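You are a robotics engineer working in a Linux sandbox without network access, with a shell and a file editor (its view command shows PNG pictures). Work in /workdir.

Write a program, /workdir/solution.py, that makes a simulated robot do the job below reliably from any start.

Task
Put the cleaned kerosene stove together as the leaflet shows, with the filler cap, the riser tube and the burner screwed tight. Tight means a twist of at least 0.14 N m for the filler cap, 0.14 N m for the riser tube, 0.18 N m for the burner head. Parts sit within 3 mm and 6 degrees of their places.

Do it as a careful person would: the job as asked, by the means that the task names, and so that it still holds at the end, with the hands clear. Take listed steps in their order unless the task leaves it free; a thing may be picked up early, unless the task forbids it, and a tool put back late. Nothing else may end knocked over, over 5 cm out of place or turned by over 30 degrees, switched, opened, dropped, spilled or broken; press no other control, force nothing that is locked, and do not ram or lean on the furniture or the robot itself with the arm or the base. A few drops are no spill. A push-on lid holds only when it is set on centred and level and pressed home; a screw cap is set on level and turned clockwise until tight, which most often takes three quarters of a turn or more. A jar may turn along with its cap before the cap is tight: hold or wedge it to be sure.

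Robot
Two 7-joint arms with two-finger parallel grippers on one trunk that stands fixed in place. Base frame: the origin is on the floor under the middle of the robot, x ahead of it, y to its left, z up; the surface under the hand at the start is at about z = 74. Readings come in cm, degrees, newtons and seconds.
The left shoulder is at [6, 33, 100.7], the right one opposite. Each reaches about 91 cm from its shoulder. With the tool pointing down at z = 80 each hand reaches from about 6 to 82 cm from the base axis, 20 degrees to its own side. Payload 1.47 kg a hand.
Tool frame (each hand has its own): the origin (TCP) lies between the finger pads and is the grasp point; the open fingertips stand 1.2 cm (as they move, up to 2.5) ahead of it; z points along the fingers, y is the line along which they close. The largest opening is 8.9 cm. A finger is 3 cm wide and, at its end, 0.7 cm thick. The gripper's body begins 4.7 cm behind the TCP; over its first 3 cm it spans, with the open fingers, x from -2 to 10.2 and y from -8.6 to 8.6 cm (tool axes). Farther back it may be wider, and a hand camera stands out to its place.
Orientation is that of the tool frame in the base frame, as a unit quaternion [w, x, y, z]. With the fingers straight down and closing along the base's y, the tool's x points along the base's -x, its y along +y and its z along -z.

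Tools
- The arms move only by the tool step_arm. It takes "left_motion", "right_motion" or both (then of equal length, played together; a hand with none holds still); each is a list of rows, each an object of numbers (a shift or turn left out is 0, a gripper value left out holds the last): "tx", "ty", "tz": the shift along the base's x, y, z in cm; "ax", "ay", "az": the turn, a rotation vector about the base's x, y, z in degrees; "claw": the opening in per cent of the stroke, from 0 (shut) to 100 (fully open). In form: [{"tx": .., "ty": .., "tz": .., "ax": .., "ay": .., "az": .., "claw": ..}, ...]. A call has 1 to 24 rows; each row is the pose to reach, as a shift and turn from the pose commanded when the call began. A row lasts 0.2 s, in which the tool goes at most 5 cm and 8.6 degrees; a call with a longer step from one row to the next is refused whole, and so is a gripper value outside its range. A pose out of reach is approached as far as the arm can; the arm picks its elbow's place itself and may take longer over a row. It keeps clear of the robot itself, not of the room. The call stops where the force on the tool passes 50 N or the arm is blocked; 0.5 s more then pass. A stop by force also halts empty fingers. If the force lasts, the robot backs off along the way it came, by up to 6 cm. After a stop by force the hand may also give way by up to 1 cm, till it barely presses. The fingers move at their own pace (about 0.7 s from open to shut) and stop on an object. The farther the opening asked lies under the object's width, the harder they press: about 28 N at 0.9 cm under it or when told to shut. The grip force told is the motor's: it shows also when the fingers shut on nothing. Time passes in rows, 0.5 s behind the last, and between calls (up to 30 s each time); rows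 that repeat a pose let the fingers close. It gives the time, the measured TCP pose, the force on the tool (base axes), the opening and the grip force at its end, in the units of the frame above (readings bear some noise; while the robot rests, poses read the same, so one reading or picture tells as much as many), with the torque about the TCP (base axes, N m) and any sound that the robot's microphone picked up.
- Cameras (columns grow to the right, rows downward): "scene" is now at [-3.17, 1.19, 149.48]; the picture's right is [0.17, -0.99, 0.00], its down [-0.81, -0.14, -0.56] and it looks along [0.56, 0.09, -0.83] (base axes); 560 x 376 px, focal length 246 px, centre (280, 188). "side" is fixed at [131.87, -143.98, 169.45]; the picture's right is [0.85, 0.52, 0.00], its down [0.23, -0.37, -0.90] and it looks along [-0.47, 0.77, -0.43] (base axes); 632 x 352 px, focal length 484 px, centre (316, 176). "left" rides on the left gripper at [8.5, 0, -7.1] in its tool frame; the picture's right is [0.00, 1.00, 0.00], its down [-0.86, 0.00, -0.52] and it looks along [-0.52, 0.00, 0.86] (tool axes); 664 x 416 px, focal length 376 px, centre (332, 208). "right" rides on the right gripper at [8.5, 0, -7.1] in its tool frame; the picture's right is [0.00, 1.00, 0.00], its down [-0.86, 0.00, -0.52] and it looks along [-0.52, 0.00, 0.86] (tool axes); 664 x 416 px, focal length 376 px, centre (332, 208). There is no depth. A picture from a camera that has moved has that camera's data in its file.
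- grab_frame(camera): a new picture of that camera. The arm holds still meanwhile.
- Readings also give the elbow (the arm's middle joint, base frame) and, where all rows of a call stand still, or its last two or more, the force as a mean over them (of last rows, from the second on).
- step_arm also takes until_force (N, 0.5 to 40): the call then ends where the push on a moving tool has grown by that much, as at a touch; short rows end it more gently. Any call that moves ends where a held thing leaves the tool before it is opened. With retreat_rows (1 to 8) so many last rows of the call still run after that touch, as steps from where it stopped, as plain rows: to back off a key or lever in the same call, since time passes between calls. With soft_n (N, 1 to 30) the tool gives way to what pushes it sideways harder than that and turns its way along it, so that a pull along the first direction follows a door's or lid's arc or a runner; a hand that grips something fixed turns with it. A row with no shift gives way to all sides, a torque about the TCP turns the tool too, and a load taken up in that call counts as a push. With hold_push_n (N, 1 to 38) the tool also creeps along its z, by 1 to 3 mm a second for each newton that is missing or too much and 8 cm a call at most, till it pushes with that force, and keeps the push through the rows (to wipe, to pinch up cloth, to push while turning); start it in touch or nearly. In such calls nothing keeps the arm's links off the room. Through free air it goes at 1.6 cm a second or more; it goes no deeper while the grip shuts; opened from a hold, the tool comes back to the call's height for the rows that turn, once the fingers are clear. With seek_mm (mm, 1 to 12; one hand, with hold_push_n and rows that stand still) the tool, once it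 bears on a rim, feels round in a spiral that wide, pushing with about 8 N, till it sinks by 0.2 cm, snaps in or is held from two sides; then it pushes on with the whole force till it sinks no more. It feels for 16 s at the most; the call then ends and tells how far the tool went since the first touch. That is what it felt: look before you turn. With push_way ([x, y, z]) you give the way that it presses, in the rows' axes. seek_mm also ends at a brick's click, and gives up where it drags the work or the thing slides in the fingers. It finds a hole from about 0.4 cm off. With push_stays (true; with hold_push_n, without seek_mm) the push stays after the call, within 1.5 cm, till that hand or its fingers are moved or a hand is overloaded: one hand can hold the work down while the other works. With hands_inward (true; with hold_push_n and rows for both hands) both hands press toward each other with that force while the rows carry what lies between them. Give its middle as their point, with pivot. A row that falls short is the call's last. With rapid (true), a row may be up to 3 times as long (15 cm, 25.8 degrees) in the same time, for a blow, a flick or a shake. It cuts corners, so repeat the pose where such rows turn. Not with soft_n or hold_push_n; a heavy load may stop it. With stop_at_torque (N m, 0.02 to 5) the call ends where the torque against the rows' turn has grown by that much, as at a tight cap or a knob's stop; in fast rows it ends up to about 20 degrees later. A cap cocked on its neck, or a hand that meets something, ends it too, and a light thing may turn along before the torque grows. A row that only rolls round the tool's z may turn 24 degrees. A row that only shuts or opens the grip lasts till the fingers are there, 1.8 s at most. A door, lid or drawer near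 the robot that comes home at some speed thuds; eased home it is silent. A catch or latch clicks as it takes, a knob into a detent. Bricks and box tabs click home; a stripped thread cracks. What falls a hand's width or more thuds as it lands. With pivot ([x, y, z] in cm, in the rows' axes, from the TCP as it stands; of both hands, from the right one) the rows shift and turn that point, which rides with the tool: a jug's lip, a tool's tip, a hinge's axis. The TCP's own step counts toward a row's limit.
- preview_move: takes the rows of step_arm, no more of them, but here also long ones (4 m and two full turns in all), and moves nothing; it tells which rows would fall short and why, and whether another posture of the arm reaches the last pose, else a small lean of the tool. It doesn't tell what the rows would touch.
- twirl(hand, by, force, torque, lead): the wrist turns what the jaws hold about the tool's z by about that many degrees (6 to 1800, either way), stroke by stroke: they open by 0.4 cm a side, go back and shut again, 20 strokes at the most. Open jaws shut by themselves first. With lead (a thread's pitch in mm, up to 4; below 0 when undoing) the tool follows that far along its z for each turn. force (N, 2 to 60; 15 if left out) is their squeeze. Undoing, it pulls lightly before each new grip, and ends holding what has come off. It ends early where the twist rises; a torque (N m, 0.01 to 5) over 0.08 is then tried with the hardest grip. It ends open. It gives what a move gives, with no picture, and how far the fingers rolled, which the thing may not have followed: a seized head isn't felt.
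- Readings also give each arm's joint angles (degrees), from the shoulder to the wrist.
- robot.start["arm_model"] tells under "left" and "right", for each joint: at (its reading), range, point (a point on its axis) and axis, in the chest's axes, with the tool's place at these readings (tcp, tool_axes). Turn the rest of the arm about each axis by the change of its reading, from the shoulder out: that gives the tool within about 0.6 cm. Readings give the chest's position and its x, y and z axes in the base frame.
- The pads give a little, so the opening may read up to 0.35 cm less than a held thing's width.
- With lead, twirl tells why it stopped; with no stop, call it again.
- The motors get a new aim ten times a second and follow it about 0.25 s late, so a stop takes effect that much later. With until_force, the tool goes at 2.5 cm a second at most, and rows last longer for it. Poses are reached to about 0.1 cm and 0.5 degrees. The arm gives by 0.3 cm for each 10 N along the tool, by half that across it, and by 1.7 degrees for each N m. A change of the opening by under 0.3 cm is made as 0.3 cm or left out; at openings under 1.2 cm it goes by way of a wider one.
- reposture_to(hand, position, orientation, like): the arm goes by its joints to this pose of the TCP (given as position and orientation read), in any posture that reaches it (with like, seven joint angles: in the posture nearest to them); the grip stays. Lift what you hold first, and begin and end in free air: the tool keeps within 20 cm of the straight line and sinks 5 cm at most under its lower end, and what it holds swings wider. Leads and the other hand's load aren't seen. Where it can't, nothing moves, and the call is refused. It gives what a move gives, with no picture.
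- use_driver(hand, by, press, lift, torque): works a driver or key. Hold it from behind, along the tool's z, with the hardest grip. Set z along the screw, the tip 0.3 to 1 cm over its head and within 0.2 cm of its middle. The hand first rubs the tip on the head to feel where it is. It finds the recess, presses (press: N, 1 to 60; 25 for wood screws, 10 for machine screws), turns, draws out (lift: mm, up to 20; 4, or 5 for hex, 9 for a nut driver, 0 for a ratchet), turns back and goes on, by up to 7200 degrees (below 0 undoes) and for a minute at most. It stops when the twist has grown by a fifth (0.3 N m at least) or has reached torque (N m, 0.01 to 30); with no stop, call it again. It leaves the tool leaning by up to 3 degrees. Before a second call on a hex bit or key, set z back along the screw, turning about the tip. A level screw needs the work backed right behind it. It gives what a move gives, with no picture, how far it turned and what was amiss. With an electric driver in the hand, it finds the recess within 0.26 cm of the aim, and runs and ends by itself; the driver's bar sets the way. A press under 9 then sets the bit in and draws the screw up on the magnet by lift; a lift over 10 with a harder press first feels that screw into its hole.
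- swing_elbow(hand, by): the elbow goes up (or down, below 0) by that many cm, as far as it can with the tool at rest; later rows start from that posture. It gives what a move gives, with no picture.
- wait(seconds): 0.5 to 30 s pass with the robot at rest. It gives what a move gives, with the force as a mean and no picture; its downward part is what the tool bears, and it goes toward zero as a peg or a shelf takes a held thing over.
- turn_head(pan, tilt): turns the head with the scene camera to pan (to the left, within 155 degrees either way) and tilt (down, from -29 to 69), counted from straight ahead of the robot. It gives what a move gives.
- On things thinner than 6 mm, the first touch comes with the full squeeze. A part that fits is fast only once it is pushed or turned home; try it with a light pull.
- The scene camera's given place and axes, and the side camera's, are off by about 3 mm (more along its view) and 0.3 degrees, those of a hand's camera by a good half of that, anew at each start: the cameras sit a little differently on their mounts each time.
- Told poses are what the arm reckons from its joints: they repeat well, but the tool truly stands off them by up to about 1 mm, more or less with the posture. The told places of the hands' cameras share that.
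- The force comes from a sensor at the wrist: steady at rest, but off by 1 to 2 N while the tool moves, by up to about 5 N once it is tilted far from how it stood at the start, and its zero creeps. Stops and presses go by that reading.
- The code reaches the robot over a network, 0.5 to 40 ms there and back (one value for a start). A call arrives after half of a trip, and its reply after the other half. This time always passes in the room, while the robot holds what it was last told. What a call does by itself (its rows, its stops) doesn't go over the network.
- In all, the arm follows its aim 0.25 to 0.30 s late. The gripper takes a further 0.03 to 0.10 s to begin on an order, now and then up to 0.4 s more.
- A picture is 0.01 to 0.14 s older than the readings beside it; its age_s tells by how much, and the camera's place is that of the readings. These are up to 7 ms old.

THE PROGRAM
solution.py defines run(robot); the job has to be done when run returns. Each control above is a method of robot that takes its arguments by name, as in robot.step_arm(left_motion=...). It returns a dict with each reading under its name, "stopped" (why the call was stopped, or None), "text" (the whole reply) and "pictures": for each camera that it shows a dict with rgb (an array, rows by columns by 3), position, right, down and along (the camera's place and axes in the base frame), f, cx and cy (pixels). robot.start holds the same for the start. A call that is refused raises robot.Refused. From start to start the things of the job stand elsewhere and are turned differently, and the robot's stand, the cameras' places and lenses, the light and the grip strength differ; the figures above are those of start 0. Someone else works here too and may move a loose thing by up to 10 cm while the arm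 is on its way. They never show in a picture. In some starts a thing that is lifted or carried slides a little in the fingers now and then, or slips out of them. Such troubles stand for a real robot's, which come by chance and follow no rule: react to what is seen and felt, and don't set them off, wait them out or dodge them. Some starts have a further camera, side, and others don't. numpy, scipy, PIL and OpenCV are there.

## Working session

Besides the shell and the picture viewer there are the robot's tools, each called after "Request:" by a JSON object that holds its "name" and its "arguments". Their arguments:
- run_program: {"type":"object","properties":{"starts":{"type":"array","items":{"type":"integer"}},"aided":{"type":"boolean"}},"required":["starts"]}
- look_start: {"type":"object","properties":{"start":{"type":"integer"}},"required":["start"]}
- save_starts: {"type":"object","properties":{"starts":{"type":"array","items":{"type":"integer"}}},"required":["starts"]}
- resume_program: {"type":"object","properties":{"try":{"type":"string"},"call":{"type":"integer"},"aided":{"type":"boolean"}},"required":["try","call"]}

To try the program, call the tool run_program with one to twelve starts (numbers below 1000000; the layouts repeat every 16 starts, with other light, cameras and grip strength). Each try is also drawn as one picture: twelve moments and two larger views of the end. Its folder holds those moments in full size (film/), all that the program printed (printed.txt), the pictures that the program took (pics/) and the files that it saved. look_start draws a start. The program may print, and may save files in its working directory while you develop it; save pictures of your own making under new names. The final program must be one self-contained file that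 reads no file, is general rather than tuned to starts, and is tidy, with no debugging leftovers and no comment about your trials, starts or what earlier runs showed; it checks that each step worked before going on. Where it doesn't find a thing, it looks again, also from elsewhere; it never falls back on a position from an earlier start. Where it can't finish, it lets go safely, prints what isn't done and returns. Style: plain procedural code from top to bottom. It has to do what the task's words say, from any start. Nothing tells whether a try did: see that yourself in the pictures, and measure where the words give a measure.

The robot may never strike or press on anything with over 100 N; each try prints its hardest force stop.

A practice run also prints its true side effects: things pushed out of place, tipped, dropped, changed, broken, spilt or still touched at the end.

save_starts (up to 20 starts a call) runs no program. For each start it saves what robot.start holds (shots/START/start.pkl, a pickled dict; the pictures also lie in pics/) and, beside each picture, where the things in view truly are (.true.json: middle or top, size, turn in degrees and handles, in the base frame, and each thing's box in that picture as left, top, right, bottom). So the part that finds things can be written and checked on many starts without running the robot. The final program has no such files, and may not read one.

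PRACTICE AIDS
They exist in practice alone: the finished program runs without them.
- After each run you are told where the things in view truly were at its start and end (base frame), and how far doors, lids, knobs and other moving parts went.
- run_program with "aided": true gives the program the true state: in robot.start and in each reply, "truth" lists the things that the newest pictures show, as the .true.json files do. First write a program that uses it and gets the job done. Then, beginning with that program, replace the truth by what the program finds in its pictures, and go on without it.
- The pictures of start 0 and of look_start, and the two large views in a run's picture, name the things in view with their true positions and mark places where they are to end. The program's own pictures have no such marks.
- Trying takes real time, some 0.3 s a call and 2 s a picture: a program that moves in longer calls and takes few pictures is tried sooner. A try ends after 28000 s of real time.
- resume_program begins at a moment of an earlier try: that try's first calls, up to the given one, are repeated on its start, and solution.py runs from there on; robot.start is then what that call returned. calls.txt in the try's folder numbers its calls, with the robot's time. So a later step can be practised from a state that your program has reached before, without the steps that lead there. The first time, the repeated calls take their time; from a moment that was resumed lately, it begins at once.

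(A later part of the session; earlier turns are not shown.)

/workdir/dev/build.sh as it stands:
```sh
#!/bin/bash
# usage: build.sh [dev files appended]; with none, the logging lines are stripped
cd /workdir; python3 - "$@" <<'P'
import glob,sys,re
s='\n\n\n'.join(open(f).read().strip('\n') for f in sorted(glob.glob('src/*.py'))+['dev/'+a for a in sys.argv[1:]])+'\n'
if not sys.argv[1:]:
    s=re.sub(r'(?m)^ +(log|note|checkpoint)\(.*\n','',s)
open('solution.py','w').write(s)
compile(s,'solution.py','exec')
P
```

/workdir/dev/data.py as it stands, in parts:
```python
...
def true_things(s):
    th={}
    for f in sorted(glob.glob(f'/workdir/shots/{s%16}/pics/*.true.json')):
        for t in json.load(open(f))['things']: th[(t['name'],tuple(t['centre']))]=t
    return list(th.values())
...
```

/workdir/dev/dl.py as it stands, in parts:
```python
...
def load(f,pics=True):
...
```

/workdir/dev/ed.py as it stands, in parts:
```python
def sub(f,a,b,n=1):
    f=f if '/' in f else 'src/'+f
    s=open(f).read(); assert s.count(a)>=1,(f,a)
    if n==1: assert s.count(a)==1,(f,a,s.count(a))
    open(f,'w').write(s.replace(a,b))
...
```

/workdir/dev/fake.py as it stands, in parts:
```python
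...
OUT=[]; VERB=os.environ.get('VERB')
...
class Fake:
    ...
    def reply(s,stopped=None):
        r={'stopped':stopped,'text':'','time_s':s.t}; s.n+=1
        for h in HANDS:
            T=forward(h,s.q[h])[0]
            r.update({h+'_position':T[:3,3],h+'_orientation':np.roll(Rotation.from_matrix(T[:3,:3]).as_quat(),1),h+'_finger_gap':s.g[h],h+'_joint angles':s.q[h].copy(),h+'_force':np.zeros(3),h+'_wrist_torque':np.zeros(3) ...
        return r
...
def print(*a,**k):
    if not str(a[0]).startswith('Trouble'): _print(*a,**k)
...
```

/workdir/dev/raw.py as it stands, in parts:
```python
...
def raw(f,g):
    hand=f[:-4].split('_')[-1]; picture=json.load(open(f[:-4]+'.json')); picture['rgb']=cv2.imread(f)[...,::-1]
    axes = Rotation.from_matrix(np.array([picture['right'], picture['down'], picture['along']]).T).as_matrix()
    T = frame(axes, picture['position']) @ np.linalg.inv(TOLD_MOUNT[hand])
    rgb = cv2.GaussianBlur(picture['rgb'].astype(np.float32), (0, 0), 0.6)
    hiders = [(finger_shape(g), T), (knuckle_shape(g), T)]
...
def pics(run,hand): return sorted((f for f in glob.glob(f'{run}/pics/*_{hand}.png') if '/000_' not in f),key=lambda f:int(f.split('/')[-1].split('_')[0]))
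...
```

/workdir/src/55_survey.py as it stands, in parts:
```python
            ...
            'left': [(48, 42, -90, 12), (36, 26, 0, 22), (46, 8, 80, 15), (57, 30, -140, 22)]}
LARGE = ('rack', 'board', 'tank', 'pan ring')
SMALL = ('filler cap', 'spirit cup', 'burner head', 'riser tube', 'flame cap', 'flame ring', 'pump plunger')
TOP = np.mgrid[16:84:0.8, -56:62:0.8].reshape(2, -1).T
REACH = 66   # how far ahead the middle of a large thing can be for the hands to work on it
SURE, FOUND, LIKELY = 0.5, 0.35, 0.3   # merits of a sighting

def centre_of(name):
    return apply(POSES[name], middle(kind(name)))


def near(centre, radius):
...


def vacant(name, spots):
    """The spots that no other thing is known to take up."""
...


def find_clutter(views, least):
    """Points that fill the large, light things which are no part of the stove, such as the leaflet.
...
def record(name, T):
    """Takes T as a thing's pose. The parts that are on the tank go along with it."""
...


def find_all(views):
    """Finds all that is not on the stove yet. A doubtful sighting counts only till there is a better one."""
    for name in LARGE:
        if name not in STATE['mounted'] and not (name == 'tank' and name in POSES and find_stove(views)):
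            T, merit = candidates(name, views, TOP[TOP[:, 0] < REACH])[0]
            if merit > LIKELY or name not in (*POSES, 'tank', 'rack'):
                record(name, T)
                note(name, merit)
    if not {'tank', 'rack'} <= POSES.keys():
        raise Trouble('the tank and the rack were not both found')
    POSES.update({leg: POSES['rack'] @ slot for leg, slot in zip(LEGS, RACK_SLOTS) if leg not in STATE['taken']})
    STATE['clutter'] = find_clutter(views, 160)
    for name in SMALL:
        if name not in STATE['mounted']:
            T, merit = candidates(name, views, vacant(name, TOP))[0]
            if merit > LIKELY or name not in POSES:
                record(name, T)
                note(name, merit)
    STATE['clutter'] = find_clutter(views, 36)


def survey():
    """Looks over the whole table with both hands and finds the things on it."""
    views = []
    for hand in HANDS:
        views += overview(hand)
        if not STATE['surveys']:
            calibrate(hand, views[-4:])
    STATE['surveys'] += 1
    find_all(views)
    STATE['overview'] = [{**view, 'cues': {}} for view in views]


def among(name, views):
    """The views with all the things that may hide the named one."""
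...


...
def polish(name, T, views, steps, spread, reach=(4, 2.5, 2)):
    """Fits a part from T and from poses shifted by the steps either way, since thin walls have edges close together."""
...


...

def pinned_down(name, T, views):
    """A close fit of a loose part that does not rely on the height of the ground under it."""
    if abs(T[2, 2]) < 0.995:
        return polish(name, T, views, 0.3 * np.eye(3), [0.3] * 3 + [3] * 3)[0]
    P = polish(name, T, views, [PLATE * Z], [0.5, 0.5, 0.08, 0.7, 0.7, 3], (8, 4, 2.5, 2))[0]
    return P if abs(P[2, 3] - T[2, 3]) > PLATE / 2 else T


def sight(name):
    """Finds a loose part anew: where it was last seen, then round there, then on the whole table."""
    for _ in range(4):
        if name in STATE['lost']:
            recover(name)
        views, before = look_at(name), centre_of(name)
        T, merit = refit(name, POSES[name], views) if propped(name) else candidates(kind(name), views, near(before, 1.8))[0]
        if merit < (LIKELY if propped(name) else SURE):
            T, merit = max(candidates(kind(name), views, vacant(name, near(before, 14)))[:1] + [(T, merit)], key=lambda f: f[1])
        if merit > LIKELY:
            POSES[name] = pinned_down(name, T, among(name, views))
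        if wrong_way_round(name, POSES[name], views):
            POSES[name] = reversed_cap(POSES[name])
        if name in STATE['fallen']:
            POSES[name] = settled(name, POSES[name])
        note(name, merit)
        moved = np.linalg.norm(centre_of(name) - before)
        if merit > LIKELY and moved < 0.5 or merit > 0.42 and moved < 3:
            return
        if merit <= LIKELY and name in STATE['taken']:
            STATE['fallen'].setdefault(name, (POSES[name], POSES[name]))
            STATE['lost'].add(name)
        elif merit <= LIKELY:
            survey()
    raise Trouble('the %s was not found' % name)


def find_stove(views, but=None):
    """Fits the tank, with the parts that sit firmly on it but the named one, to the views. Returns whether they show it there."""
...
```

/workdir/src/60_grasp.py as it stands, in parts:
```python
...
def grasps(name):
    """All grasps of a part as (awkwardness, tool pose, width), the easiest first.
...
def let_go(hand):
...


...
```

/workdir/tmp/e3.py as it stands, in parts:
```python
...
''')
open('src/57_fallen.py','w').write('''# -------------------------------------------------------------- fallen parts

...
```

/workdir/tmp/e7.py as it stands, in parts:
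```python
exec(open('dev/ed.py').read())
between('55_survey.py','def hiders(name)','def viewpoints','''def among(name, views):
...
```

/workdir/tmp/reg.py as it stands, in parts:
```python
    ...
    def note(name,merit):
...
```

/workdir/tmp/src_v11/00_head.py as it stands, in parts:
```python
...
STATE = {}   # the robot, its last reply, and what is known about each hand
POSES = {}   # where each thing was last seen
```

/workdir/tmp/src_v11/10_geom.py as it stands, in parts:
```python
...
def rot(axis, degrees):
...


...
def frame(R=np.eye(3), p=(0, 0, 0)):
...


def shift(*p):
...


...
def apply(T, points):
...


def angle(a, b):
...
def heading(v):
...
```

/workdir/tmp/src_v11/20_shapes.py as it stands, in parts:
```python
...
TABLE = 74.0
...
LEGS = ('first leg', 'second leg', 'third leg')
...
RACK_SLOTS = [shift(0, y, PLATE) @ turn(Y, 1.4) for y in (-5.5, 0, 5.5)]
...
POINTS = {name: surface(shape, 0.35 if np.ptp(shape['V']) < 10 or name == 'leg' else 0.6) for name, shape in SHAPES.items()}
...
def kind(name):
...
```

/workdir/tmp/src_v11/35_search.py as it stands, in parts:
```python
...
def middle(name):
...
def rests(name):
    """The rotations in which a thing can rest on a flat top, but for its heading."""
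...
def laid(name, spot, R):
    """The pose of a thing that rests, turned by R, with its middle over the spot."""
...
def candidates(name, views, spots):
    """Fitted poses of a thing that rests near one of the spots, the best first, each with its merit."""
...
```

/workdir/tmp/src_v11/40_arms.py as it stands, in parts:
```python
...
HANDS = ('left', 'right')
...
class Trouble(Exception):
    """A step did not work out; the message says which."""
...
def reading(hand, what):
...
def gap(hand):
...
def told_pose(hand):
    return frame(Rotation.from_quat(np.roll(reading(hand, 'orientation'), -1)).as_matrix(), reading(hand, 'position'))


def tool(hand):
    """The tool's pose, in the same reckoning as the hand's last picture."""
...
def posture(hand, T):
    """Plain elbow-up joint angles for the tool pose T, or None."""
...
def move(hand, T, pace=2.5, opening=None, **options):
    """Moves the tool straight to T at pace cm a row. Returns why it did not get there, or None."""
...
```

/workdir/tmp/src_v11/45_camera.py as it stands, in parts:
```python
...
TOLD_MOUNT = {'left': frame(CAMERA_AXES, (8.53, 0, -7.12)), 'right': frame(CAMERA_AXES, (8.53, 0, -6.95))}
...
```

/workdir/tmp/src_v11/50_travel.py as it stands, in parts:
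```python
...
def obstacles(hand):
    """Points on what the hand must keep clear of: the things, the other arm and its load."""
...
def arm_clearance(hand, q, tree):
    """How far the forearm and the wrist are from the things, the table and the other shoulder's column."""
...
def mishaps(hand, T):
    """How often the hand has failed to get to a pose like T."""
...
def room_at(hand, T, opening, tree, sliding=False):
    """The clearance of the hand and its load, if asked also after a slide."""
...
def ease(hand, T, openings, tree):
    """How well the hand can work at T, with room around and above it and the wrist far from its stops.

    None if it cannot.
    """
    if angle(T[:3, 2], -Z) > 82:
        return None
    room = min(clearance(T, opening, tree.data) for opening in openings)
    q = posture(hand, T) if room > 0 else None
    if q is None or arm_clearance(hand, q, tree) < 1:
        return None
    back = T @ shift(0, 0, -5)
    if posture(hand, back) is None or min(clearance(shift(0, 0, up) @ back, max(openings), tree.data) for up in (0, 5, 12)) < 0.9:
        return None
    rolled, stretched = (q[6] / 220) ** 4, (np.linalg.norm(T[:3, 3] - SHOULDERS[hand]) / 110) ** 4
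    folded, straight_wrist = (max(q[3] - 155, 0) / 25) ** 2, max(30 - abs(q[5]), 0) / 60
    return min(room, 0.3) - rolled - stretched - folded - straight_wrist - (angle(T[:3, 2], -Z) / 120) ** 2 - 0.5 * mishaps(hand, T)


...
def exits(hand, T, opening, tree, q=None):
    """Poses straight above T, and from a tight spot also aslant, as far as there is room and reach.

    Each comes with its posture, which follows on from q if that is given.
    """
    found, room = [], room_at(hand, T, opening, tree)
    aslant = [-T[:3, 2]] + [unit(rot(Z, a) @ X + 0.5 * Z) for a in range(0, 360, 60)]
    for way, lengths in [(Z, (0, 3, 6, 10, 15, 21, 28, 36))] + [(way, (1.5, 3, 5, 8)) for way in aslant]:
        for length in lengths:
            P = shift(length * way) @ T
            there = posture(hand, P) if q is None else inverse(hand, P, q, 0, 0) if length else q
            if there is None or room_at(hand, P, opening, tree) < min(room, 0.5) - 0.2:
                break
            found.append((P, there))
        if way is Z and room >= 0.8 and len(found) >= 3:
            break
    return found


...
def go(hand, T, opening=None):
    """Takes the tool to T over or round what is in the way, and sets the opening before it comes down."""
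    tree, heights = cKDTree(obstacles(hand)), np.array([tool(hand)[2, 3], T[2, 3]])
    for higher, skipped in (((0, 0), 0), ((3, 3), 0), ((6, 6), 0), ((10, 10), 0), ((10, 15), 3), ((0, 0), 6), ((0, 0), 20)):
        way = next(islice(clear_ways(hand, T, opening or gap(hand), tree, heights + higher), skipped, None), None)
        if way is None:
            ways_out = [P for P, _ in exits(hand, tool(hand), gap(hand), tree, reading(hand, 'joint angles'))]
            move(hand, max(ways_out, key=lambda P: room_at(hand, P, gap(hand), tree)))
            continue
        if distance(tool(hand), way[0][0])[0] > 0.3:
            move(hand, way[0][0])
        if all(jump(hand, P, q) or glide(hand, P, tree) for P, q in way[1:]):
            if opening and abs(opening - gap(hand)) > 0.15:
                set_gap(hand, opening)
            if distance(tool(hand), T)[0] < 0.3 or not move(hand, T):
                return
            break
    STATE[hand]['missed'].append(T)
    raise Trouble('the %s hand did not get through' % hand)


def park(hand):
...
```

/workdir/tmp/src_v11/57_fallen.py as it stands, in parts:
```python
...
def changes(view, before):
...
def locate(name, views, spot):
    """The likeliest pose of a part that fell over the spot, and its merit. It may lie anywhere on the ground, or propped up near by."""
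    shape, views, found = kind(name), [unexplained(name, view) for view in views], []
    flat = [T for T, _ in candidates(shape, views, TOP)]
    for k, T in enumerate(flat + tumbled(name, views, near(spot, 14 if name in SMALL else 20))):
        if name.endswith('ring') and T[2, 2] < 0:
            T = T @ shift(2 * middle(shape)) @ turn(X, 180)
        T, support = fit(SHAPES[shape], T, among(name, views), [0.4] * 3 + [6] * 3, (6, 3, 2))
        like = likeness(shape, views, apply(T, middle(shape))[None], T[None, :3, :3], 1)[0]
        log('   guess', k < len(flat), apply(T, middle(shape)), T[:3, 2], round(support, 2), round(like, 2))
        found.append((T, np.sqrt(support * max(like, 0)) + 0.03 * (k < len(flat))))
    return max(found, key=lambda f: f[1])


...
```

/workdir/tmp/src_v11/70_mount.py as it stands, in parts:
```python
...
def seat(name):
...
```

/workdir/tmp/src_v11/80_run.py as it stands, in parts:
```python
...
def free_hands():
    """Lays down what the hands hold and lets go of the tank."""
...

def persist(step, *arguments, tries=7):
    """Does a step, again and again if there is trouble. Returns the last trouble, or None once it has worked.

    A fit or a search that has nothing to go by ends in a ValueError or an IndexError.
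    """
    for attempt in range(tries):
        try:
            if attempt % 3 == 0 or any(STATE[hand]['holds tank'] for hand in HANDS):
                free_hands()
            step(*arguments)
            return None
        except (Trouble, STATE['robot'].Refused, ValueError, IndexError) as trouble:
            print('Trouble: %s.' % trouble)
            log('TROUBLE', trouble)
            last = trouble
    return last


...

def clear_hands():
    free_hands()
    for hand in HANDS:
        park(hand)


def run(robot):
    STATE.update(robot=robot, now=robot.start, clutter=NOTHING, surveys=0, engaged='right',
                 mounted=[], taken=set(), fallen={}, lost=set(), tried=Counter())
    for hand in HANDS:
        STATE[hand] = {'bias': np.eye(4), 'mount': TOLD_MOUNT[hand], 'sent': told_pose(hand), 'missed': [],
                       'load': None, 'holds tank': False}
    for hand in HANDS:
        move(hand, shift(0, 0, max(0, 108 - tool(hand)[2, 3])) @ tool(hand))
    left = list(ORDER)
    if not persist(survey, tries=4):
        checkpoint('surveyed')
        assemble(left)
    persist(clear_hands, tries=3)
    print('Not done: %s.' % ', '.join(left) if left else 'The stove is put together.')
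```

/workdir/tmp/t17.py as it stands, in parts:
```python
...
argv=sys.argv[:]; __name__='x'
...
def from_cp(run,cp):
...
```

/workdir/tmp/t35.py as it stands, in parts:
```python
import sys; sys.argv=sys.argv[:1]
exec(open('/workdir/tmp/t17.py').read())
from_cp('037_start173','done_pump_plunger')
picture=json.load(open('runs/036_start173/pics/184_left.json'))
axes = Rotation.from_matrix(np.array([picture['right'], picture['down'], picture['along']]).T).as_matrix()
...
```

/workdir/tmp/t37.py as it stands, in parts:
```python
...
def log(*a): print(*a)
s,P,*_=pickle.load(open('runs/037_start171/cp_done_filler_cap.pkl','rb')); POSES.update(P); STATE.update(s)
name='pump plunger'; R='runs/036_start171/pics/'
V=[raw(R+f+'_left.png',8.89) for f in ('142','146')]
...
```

```bash
cd /workdir; python3 - <<'P'
exec(open('dev/ed.py').read())
s=open('src/55_survey.py').read()
a=s.index('def pinned_down(');b=s.index('def sight(')
open('src/55_survey.py','w').write(s[:a]+s[b:])
sub('src/55_survey.py','''        if merit > LIKELY:
            POSES[name] = pinned_down(name, T, among(name, views))
''','''        if merit > LIKELY:
            POSES[name] = T
        if merit > LIKELY and abs(T[2, 2]) < 0.995:
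            POSES[name] = polish(name, T, among(name, views), 0.3 * np.eye(3), [0.3] * 3 + [3] * 3)[0]
''')
P
cat > tmp/t42.py <<'P'
exec(open('/workdir/dev/raw.py').read())
runs=[r for r in sorted(glob.glob('runs/03[1-7]_start*')) if len(pics(r,'left'))>4 and len(pics(r,'right'))>4]
for run in runs[int(sys.argv[1])::2]:
    POSES.clear(); V=[]
    for hand in HANDS:
        vs=[raw(f,g) for f,g in zip(pics(run,hand),(8.89,6.5,4.0,8.89))]; V+=vs
    if min(v['T'][2,3] for v in V)<110: continue
    out=[]
    for name in ('board',):
        tr=[t for t in true_things(int(run.split('start')[1])) if name in t['name']][0]['centre']
        c=candidates(name,V,TOP[TOP[:,0]<REACH])
        out.append([(round(float(np.linalg.norm(apply(T,middle(name))[:2]-tr[:2])),1),round(heading(T[:3,0])),round(float(m),2)) for T,m in c])
    print(run[-12:],*out,flush=True)
P
export OMP_NUM_THREADS=1; time (python3 tmp/t42.py 0 > tmp/o0.txt &  python3 tmp/t42.py 1 > tmp/o1.txt; wait); cat tmp/o0.txt tmp/o1.txt | sed 's/np.float64//g'
```

```text
031_start112 [(0.0, -1, 0.46), (0.0, 180, 0.33)]
031_start116 [(0.2, -1, 0.48), (0.2, 179, 0.41)]
031_start121 [(0.3, -3, 0.37), (0.1, 177, 0.35), (2.9, -3, 0.27)]
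031_start125 [(0.1, -1, 0.42), (0.1, 179, 0.35)]
032_start129 [(0.2, 0, 0.47), (0.3, -180, 0.39)]
032_start133 [(0.1, 1, 0.48), (0.1, -179, 0.36)]
032_start139 [(0.1, 0, 0.34), (0.1, 180, 0.3)]
033_start146 [(0.1, 0, 0.46), (0.1, 180, 0.35)]
033_start148 [(0.2, -1, 0.41), (0.1, 178, 0.32), (2.8, -1, 0.28)]
034_start146 [(0.0, 0, 0.45), (0.0, -180, 0.34)]
034_start149 [(0.2, 0, 0.39), (0.2, 0, 0.39), (0.3, -180, 0.31), (0.3, -180, 0.31)]
034_start153 [(0.3, -3, 0.37), (0.1, 176, 0.29)]
035_start164 [(0.1, -1, 0.5), (0.1, 179, 0.39)]
035_start166 [(0.1, -2, 0.51), (0.1, 178, 0.38)]
035_start168 [(0.1, 0, 0.46), (0.0, 180, 0.38), (3.8, 0, 0.32)]
036_start171 [(0.1, 0, 0.43), (0.1, 180, 0.33)]
036_start173 [(0.2, -1, 0.46), (0.2, 179, 0.38)]
036_start175 [(0.1, 0, 0.54), (0.1, -180, 0.42)]
036_start177 [(0.1, 0, 0.55), (0.1, 180, 0.44)]
036_start179 [(0.2, 2, 0.4), (0.2, -178, 0.31), (71.3, 90, 0.27)]
037_start171 [(0.1, 0, 0.43), (0.1, 180, 0.34)]
037_start174 [(0.3, 0, 0.41), (0.3, 180, 0.32), (3.6, 0, 0.3)]
031_start115 [(0.2, 2, 0.5), (0.2, -178, 0.37)]
031_start118 [(0.2, -1, 0.51), (0.2, 179, 0.38)]
031_start122 [(0.1, 0, 0.44), (0.1, 180, 0.36), (72.6, 90, 0.36)]
031_start126 [(0.1, 0, 0.38), (0.1, -180, 0.26), (3.4, 0, 0.24)]
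032_start130 [(0.1, 0, 0.49), (0.1, 180, 0.4)]
032_start135 [(0.2, 0, 0.51), (0.2, -180, 0.38)]
032_start143 [(0.1, 0, 0.54), (0.1, 0, 0.54), (0.1, 180, 0.43), (0.1, 180, 0.43)]
033_start147 [(0.0, 1, 0.41), (70.4, 90, 0.36), (0.1, -179, 0.32), (71.4, -90, 0.32)]
033_start151 [(0.1, 0, 0.49), (0.1, 180, 0.4)]
034_start148 [(0.2, -1, 0.42), (0.1, 179, 0.33), (0.1, 178, 0.32), (2.8, -1, 0.27)]
034_start152 [(0.3, 0, 0.38), (0.2, -180, 0.31), (3.9, 0, 0.28)]
034_start156 [(0.2, 0, 0.45), (0.2, 180, 0.35), (68.0, 90, 0.31)]
035_start165 [(0.1, 0, 0.47), (0.0, -180, 0.34), (4.3, 0, 0.32)]
035_start167 [(0.2, 1, 0.41), (0.1, -179, 0.32)]
036_start170 [(0.1, 0, 0.43), (0.2, 180, 0.35), (71.6, 90, 0.34)]
036_start172 [(0.1, 0, 0.45), (0.1, 180, 0.35), (4.1, 0, 0.33)]
036_start174 [(0.3, 0, 0.41), (0.3, -180, 0.31), (3.6, 0, 0.3)]
036_start176 [(0.2, -1, 0.39), (0.2, 179, 0.31), (3.1, -1, 0.28)]
036_start178 [(0.2, 0, 0.51), (0.1, 180, 0.41)]
036_start185 [(0.2, -4, 0.42), (0.2, 176, 0.34)]
037_start173 [(0.2, -1, 0.47), (0.2, 179, 0.39)]
real	2m6.616s
user	4m1.286s
sys	0m3.636s
```

```bash
cd /workdir; sed -i "s/for name in ('board',):/for name in ('pan ring','rack'):/; s/if name in t\['name'\]/if name in t['name']/; s/        c=candidates(name,V,TOP\[TOP\[:,0\]<REACH\])/        c=candidates(name,V,TOP[TOP[:,0]<REACH])[:3]/" tmp/t42.py; export OMP_NUM_THREADS=1; time (python3 tmp/t42.py 0 > tmp/o0.txt &  python3 tmp/t42.py 1 > tmp/o1.txt; wait); cat tmp/o0.txt tmp/o1.txt | sed 's/np.float64//g'
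```

```text
031_start112 [(0.0, -1, 0.58)] [(0.1, 95, 0.49), (0.1, 95, 0.49)]
031_start116 [(0.1, -7, 0.52)] [(0.3, 90, 0.63)]
031_start121 [(0.3, -3, 0.48)] [(0.3, 91, 0.48), (0.3, 91, 0.48)]
031_start125 [(0.1, -2, 0.58)] [(0.2, 74, 0.46)]
032_start129 [(0.2, 1, 0.58)] [(0.1, 104, 0.63), (0.1, 104, 0.63)]
032_start133 [(0.2, -2, 0.65)] [(0.1, 90, 0.6), (0.1, 90, 0.6)]
032_start139 [(0.3, 8, 0.44)] [(0.2, 94, 0.43)]
033_start146 [(0.0, 10, 0.63)] [(0.0, 96, 0.55)]
033_start148 [(0.1, 4, 0.48)] [(0.0, 90, 0.58)]
034_start146 [(0.0, 1, 0.61)] [(0.0, 96, 0.56), (0.0, 96, 0.56)]
034_start149 [(0.2, 14, 0.56)] [(0.4, 91, 0.42), (0.4, 91, 0.41)]
034_start153 [(0.2, 2, 0.5)] [(0.2, 92, 0.56), (0.2, 92, 0.56)]
035_start164 [(0.0, -1, 0.54)] [(0.3, 89, 0.52)]
035_start166 [(0.1, 7, 0.66)] [(0.0, 95, 0.7), (0.0, 95, 0.7)]
035_start168 [(0.1, -6, 0.56)] [(0.1, 89, 0.65), (0.1, 89, 0.65)]
036_start171 [(0.2, -7, 0.54)] [(0.3, 94, 0.46), (0.3, 94, 0.42)]
036_start173 [(0.2, 9, 0.57)] [(0.1, 74, 0.59)]
036_start175 [(0.2, 5, 0.62)] [(0.0, 90, 0.54), (0.0, 90, 0.54)]
036_start177 [(0.1, -6, 0.67)] [(0.2, 104, 0.65)]
036_start179 [(0.3, 4, 0.54)] [(0.1, 95, 0.49)]
037_start171 [(0.2, 2, 0.55)] [(0.4, 94, 0.43)]
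037_start174 [(0.3, 4, 0.52)] [(0.2, 94, 0.61), (0.2, 94, 0.6)]
031_start115 [(0.2, -14, 0.58)] [(0.1, 95, 0.59), (0.1, 95, 0.59)]
031_start118 [(0.1, 5, 0.63)] [(0.1, 95, 0.6)]
031_start122 [(0.2, 1, 0.55)] [(0.3, 91, 0.66), (0.3, 91, 0.66)]
031_start126 [(0.1, -1, 0.6)] [(0.1, 93, 0.53), (0.1, 93, 0.53)]
032_start130 [(0.3, 3, 0.54)] [(0.2, 96, 0.56), (0.2, 96, 0.56)]
032_start135 [(0.2, 5, 0.65)] [(0.3, 90, 0.51), (0.3, 90, 0.51)]
032_start143 [(0.1, -2, 0.54)] [(0.1, 90, 0.51), (0.1, 90, 0.51)]
033_start147 [(0.2, -3, 0.54)] [(0.1, 95, 0.6), (0.1, 95, 0.6)]
033_start151 [(0.2, -2, 0.61)] [(0.2, 89, 0.53)]
034_start148 [(0.2, 9, 0.49)] [(0.0, 90, 0.6)]
034_start152 [(0.4, 13, 0.46)] [(0.1, 89, 0.55), (0.1, 89, 0.55)]
034_start156 [(0.1, 6, 0.59)] [(0.0, 95, 0.56), (0.0, 95, 0.56)]
035_start165 [(0.2, 13, 0.61)] [(0.2, 90, 0.48), (0.2, 90, 0.48)]
035_start167 [(0.2, -2, 0.51)] [(0.3, 89, 0.62), (0.3, 89, 0.62)]
036_start170 [(0.2, 6, 0.55)] [(0.3, 92, 0.48), (0.3, 92, 0.48)]
036_start172 [(0.1, 5, 0.59)] [(0.2, 95, 0.55), (0.2, 95, 0.55)]
036_start174 [(0.3, 1, 0.51)] [(0.2, 94, 0.61), (0.2, 94, 0.61)]
036_start176 [(0.1, 16, 0.49)] [(0.2, 95, 0.57), (0.2, 95, 0.57)]
036_start178 [(0.1, 3, 0.57)] [(0.0, 96, 0.63), (0.0, 96, 0.63)]
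036_start185 [(0.1, -8, 0.54)] [(0.2, 92, 0.59), (0.2, 92, 0.59)]
037_start173 [(0.2, 4, 0.56)] [(0.1, 73, 0.59)]
real	3m46.006s
user	7m1.205s
sys	0m18.128s
```

```bash
cd /workdir; python3 - <<'P'
exec(open('dev/ed.py').read())
s=open('src/55_survey.py').read()
a=s.index('def find_all(');b=s.index('def survey(')
s=s[:a]+'''def find(name, views, spots):
    """Finds a thing near one of the spots. A doubtful sighting counts only till there is a better one."""
    T, merit = candidates(name, views, spots)[0]
    if merit > LIKELY or name not in (*POSES, 'tank', 'rack'):
        record(name, T)
        note(name, merit)


def find_all(views):
    """Finds all that is not on the stove yet. The board, which is hard to tell from the table, is sought round the pan ring."""
    find('rack', views, TOP)
    if not ('tank' in POSES and find_stove(views)):
        find('tank', views, TOP)
    if not {'tank', 'rack'} <= POSES.keys():
        raise Trouble('the tank and the rack were not both found')
    if 'pan ring' not in STATE['taken']:
        find('pan ring', views, TOP)
        find('board', views, near(centre_of('pan ring'), 19))
        find('pan ring', views, near(centre_of('pan ring'), 2))
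    POSES.update({leg: POSES['rack'] @ slot for leg, slot in zip(LEGS, RACK_SLOTS) if leg not in STATE['taken']})
    STATE['clutter'] = find_clutter(views, 160)
    for name in SMALL:
        if name not in STATE['mounted']:
            find(name, views, vacant(name, TOP))
    STATE['clutter'] = find_clutter(views, 36)


'''+s[b:]
s=s.replace("REACH = 66   # how far ahead the middle of a large thing can be for the hands to work on it\n","").replace("LARGE = ('rack', 'board', 'tank', 'pan ring')\n","")
open('src/55_survey.py','w').write(s)

sub('src/50_travel.py','''    q = posture(hand, T) if room > 0 else None
    if q is None or arm_clearance(hand, q, tree) < 1:
        return None
''','''    q = posture(hand, T) if room > 0 else None
    arm_room = 0 if q is None else arm_clearance(hand, q, tree)
    if arm_room < 1:
        return None
''')
sub('src/50_travel.py','''    return min(room, 0.3) - rolled - stretched - folded - straight_wrist - (angle(T[:3, 2], -Z) / 120) ** 2 - 0.5 * mishaps(hand, T)
''','''    leaning, cramped = (angle(T[:3, 2], -Z) / 120) ** 2, max(3 - arm_room, 0) / 4
    return min(room, 0.3) - rolled - stretched - folded - straight_wrist - leaning - cramped - 0.5 * mishaps(hand, T)
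''')
sub('src/50_travel.py','''        if way is Z and room >= 0.8 and len(found) >= 3:
            break
''','''        if way is Z and room >= 0.8 and len(found) >= 3 and arm_clearance(hand, found[0][1], tree) > 1.5:
            break
''')
sub('src/50_travel.py','''            ways_out = [P for P, _ in exits(hand, tool(hand), gap(hand), tree, reading(hand, 'joint angles'))]
            move(hand, max(ways_out, key=lambda P: room_at(hand, P, gap(hand), tree)))
''','''            ways_out = exits(hand, tool(hand), gap(hand), tree, reading(hand, 'joint angles'))
            move(hand, max(ways_out, key=lambda out: min(room_at(hand, out[0], gap(hand), tree), arm_clearance(hand, out[1], tree)))[0])
''')
sub('src/80_run.py','''def clear_hands():
    free_hands()
    for hand in HANDS:
        park(hand)
''','''def clear_hands():
    free_hands()
    for hand in HANDS:
        park(hand)


def give_up_loads():
    """Lowers what the hands still hold straight down till it touches, and lets go."""
    for hand in HANDS:
        if STATE[hand]['load']:
            lowest = apply(tool(hand) @ STATE[hand]['grip'], POINTS[kind(STATE[hand]['load'])])[:, 2].min()
            move(hand, shift(0, 0, TABLE - 0.5 - lowest) @ tool(hand), 1.0, until_force=3)
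            let_go(hand)
''')
sub('src/80_run.py','''def persist(step, *arguments, tries=7):''','''def persist(step, *arguments, tries=7):''')
P
grep -n "LARGE" src/*.py dev/*.py tmp/reg.py | head; cat tmp/reg.py
```

```text
exec(open('/workdir/dev/data.py').read())
out={}
for s in eval(sys.argv[1]):
    POSES.clear(); STATE.update(clutter=NOTHING,mounted=[],taken=set(),fallen={},left={'load':None},right={'load':None})
    def note(name,merit):
        t=[t for t in true_things(s) if name in t['name']]
        e=np.linalg.norm((apply(POSES[name], middle(name))-t[0]['centre'])[:2]) if t else -1; dt=angle(POSES[name][:3,2],Z)-t[0]['tilt'] if t else 0
        out[s,name]=(merit,e,dt)
    t0=time.time(); find_all(survey_views(s)); out[s,'clutter']=(len(STATE['clutter']),time.time()-t0,0)
pickle.dump(out,open(sys.argv[2],'wb'))
```

```bash
cd /workdir; python3 - <<'P'
exec(open('dev/ed.py').read())
s=open('src/80_run.py').read()
a=s.index('def clear_hands(');b=s.index('def run(')
s=s[:a]+'''def clear_hands():
    """Parks the hands. A load that could not be laid down elsewhere is first lowered straight down till it touches."""
    for hand in HANDS:
        if STATE[hand]['load']:
            lowest = apply(tool(hand) @ STATE[hand]['grip'], POINTS[kind(STATE[hand]['load'])])[:, 2].min()
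            move(hand, shift(0, 0, TABLE - 0.5 - lowest) @ tool(hand), 1.0, until_force=3)
            let_go(hand)
    for hand in HANDS:
        park(hand)


'''+s[b:]
open('src/80_run.py','w').write(s)
sub('src/80_run.py','''Returns the last trouble, or None once it has worked.

    A fit''','''Returns the last trouble, or None once it has worked.

    The hands are freed before the first try and every third one.
    A fit''')
sub('src/57_fallen.py','''candidates(shape, views, TOP)]''','''candidates(shape, views, np.r_[TOP, STAND])]''')
sub('src/55_survey.py','''SURE, FOUND''','''STAND = np.mgrid[4:16:0.8, -24:24:0.8].reshape(2, -1).T   # the robot's plate between its arms, which is level with the table
SURE, FOUND''')
P
cat > tmp/t43.py <<'P'
import sys; sys.argv=sys.argv[:1]
exec(open('/workdir/tmp/t17.py').read())
from_cp('037_start173','done_pump_plunger')
picture=json.load(open('runs/036_start173/pics/184_left.json'))
axes = Rotation.from_matrix(np.array([picture['right'], picture['down'], picture['along']]).T).as_matrix()
T = frame(axes, picture['position']) @ np.linalg.inv(TOLD_MOUNT['left']); name='riser tube'
T=shift(-0.6,0,1)@T; r=STATE['robot']; r.q['left']=posture('left',T); r.g['left']=r.w['left']=2.64; STATE['now']=r.reply()
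STATE['left'].update({'load':name,'grip':np.linalg.inv(grasps(name)[0][1]),'held at':2.64,'sent':told_pose('left')}); STATE['engaged']='left'
print(arm_clearance('left',r.q['left'],cKDTree(obstacles('left'))))
t0=time.time(); print(persist(mount,name,tries=2),' '.join(OUT),time.time()-t0)
from_cp('037_start173','done_pump_plunger'); VERB=1; print(persist(mount,name,tries=2),' '.join(OUT))
from_cp('037_start171','done_filler_cap'); print(persist(mount,'pump plunger',tries=2),' '.join(OUT))
for yaw in (0,70,180,250):
    from_cp('037_start171','done_filler_cap'); POSES['pump plunger']=laid('pump plunger',[8.8,9.2],rot(Z,yaw)@rests('pump plunger')[1]); print(persist(mount,'pump plunger',tries=2),' '.join(OUT))
P
export OMP_NUM_THREADS=1; time python3 tmp/t43.py | cut -c1-400
```

```text
0.516923068814247
None <l180> 16.187918663024902
None (q4 166 riser ) [riser t r m0.26 w2.64 t35 L35] <l180>
None [pump pl l m0.31 w2.38 t13 L75] (q4 171 pump p)
None [pump pl r m0.49 w2.38 t9 L75]
None [pump pl l m-0.05 w2.38 t16 L90]
None [pump pl r m0.51 w2.38 t24 L60] (q4 173 pump p)
None [pump pl r m0.43 w2.38 t17 L75]
real	1m35.879s
user	1m35.799s
sys	0m0.047s
```

```bash
cd /workdir; cat > tmp/t44.py <<'P'
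exec(open('/workdir/dev/raw.py').read())
def log(*a): print(*a)
s,P,*_=pickle.load(open('runs/037_start171/cp_done_filler_cap.pkl','rb')); POSES.update(P); STATE.update(s)
record('tank',shift(1.1,0,0)@POSES['tank'])
name='pump plunger'; run='runs/036_start171'
fs=sorted(pics(run,'left')+pics(run,'right'),key=lambda f:int(f.split('/')[-1].split('_')[0]))
print([(f.split('/')[-1][:5],round(json.load(open(f[:-4]+'.json'))['position'][2])) for f in fs[26:42]])
old=[raw(f,g) for f,g in zip(fs[:8],(8.89,6.5,4,8.89)*2)]
k=[i for i,f in enumerate(fs) if i>8 and json.load(open(f[:-4]+'.json'))['position'][2]>114][0]
new=[changes(raw(f,g),o) for f,g,o in zip(fs[k:k+8],(8.89,6.5,4,8.89)*2,old)]
POSES[name]=seat(name); V=[raw(f,8.89) for f in fs[k-2:k]]+new
T,m=locate(name,V,centre_of(name)); print(apply(T,middle(name)),m)
P
export OMP_NUM_THREADS=1; time python3 tmp/t44.py | cut -c1-400
```

```text
[('190_l', 102), ('192_l', 102), ('194_l', 102), ('196_l', 102), ('198_l', 102), ('200_l', 118), ('204_l', 116), ('207_l', 117), ('210_l', 116), ('213_r', 118), ('217_r', 116), ('220_r', 117), ('223_r', 116), ('226_r', 102), ('228_r', 102), ('232_l', 118)]
   guess True [ 9.09  9.29 75.3 ] [-0.95 -0.3   0.01] 0.55 0.59
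   guess True [ 3.76  7.64 75.3 ] [0.95 0.3  0.01] 0.27 0.36
   guess False [27.05 11.06 83.92] [-0.6  0.   0.8] 0.03 0.06
   guess False [12.29 10.39 75.06] [ 0.91  0.32 -0.28] 0.17 0.16
   guess False [11.03  8.74 77.07] [-0.12 -0.57  0.81] 0.2 0.13
   guess False [11.71  9.89 74.91] [0.97 0.21 0.08] 0.16 0.1
   guess False [38.26  4.47 84.92] [-0.56  0.24 -0.79] 0.03 0.11
   guess False [38.47 15.82 83.22] [ 0.41 -0.08  0.91] 0.06 0.11
   guess False [38.57  4.27 85.58] [-0.37  0.35 -0.86] 0.03 0.1
   guess False [36.03 15.94 84.32] [-0.2   0.02 -0.98] 0.06 0.12
[ 9.09  9.29 75.3 ] 0.5978619527732494
real	0m9.872s
user	0m9.398s
sys	0m0.432s
```

```bash
cd /workdir; df -h /workdir | tail -1; dev/build.sh; python3 dev/lint.py; dev/build.sh dbg.py
```

```text
/dev/vda        252G  9.3G   72G  12% /
2083 lines; longest 140
unused top ['run']
```

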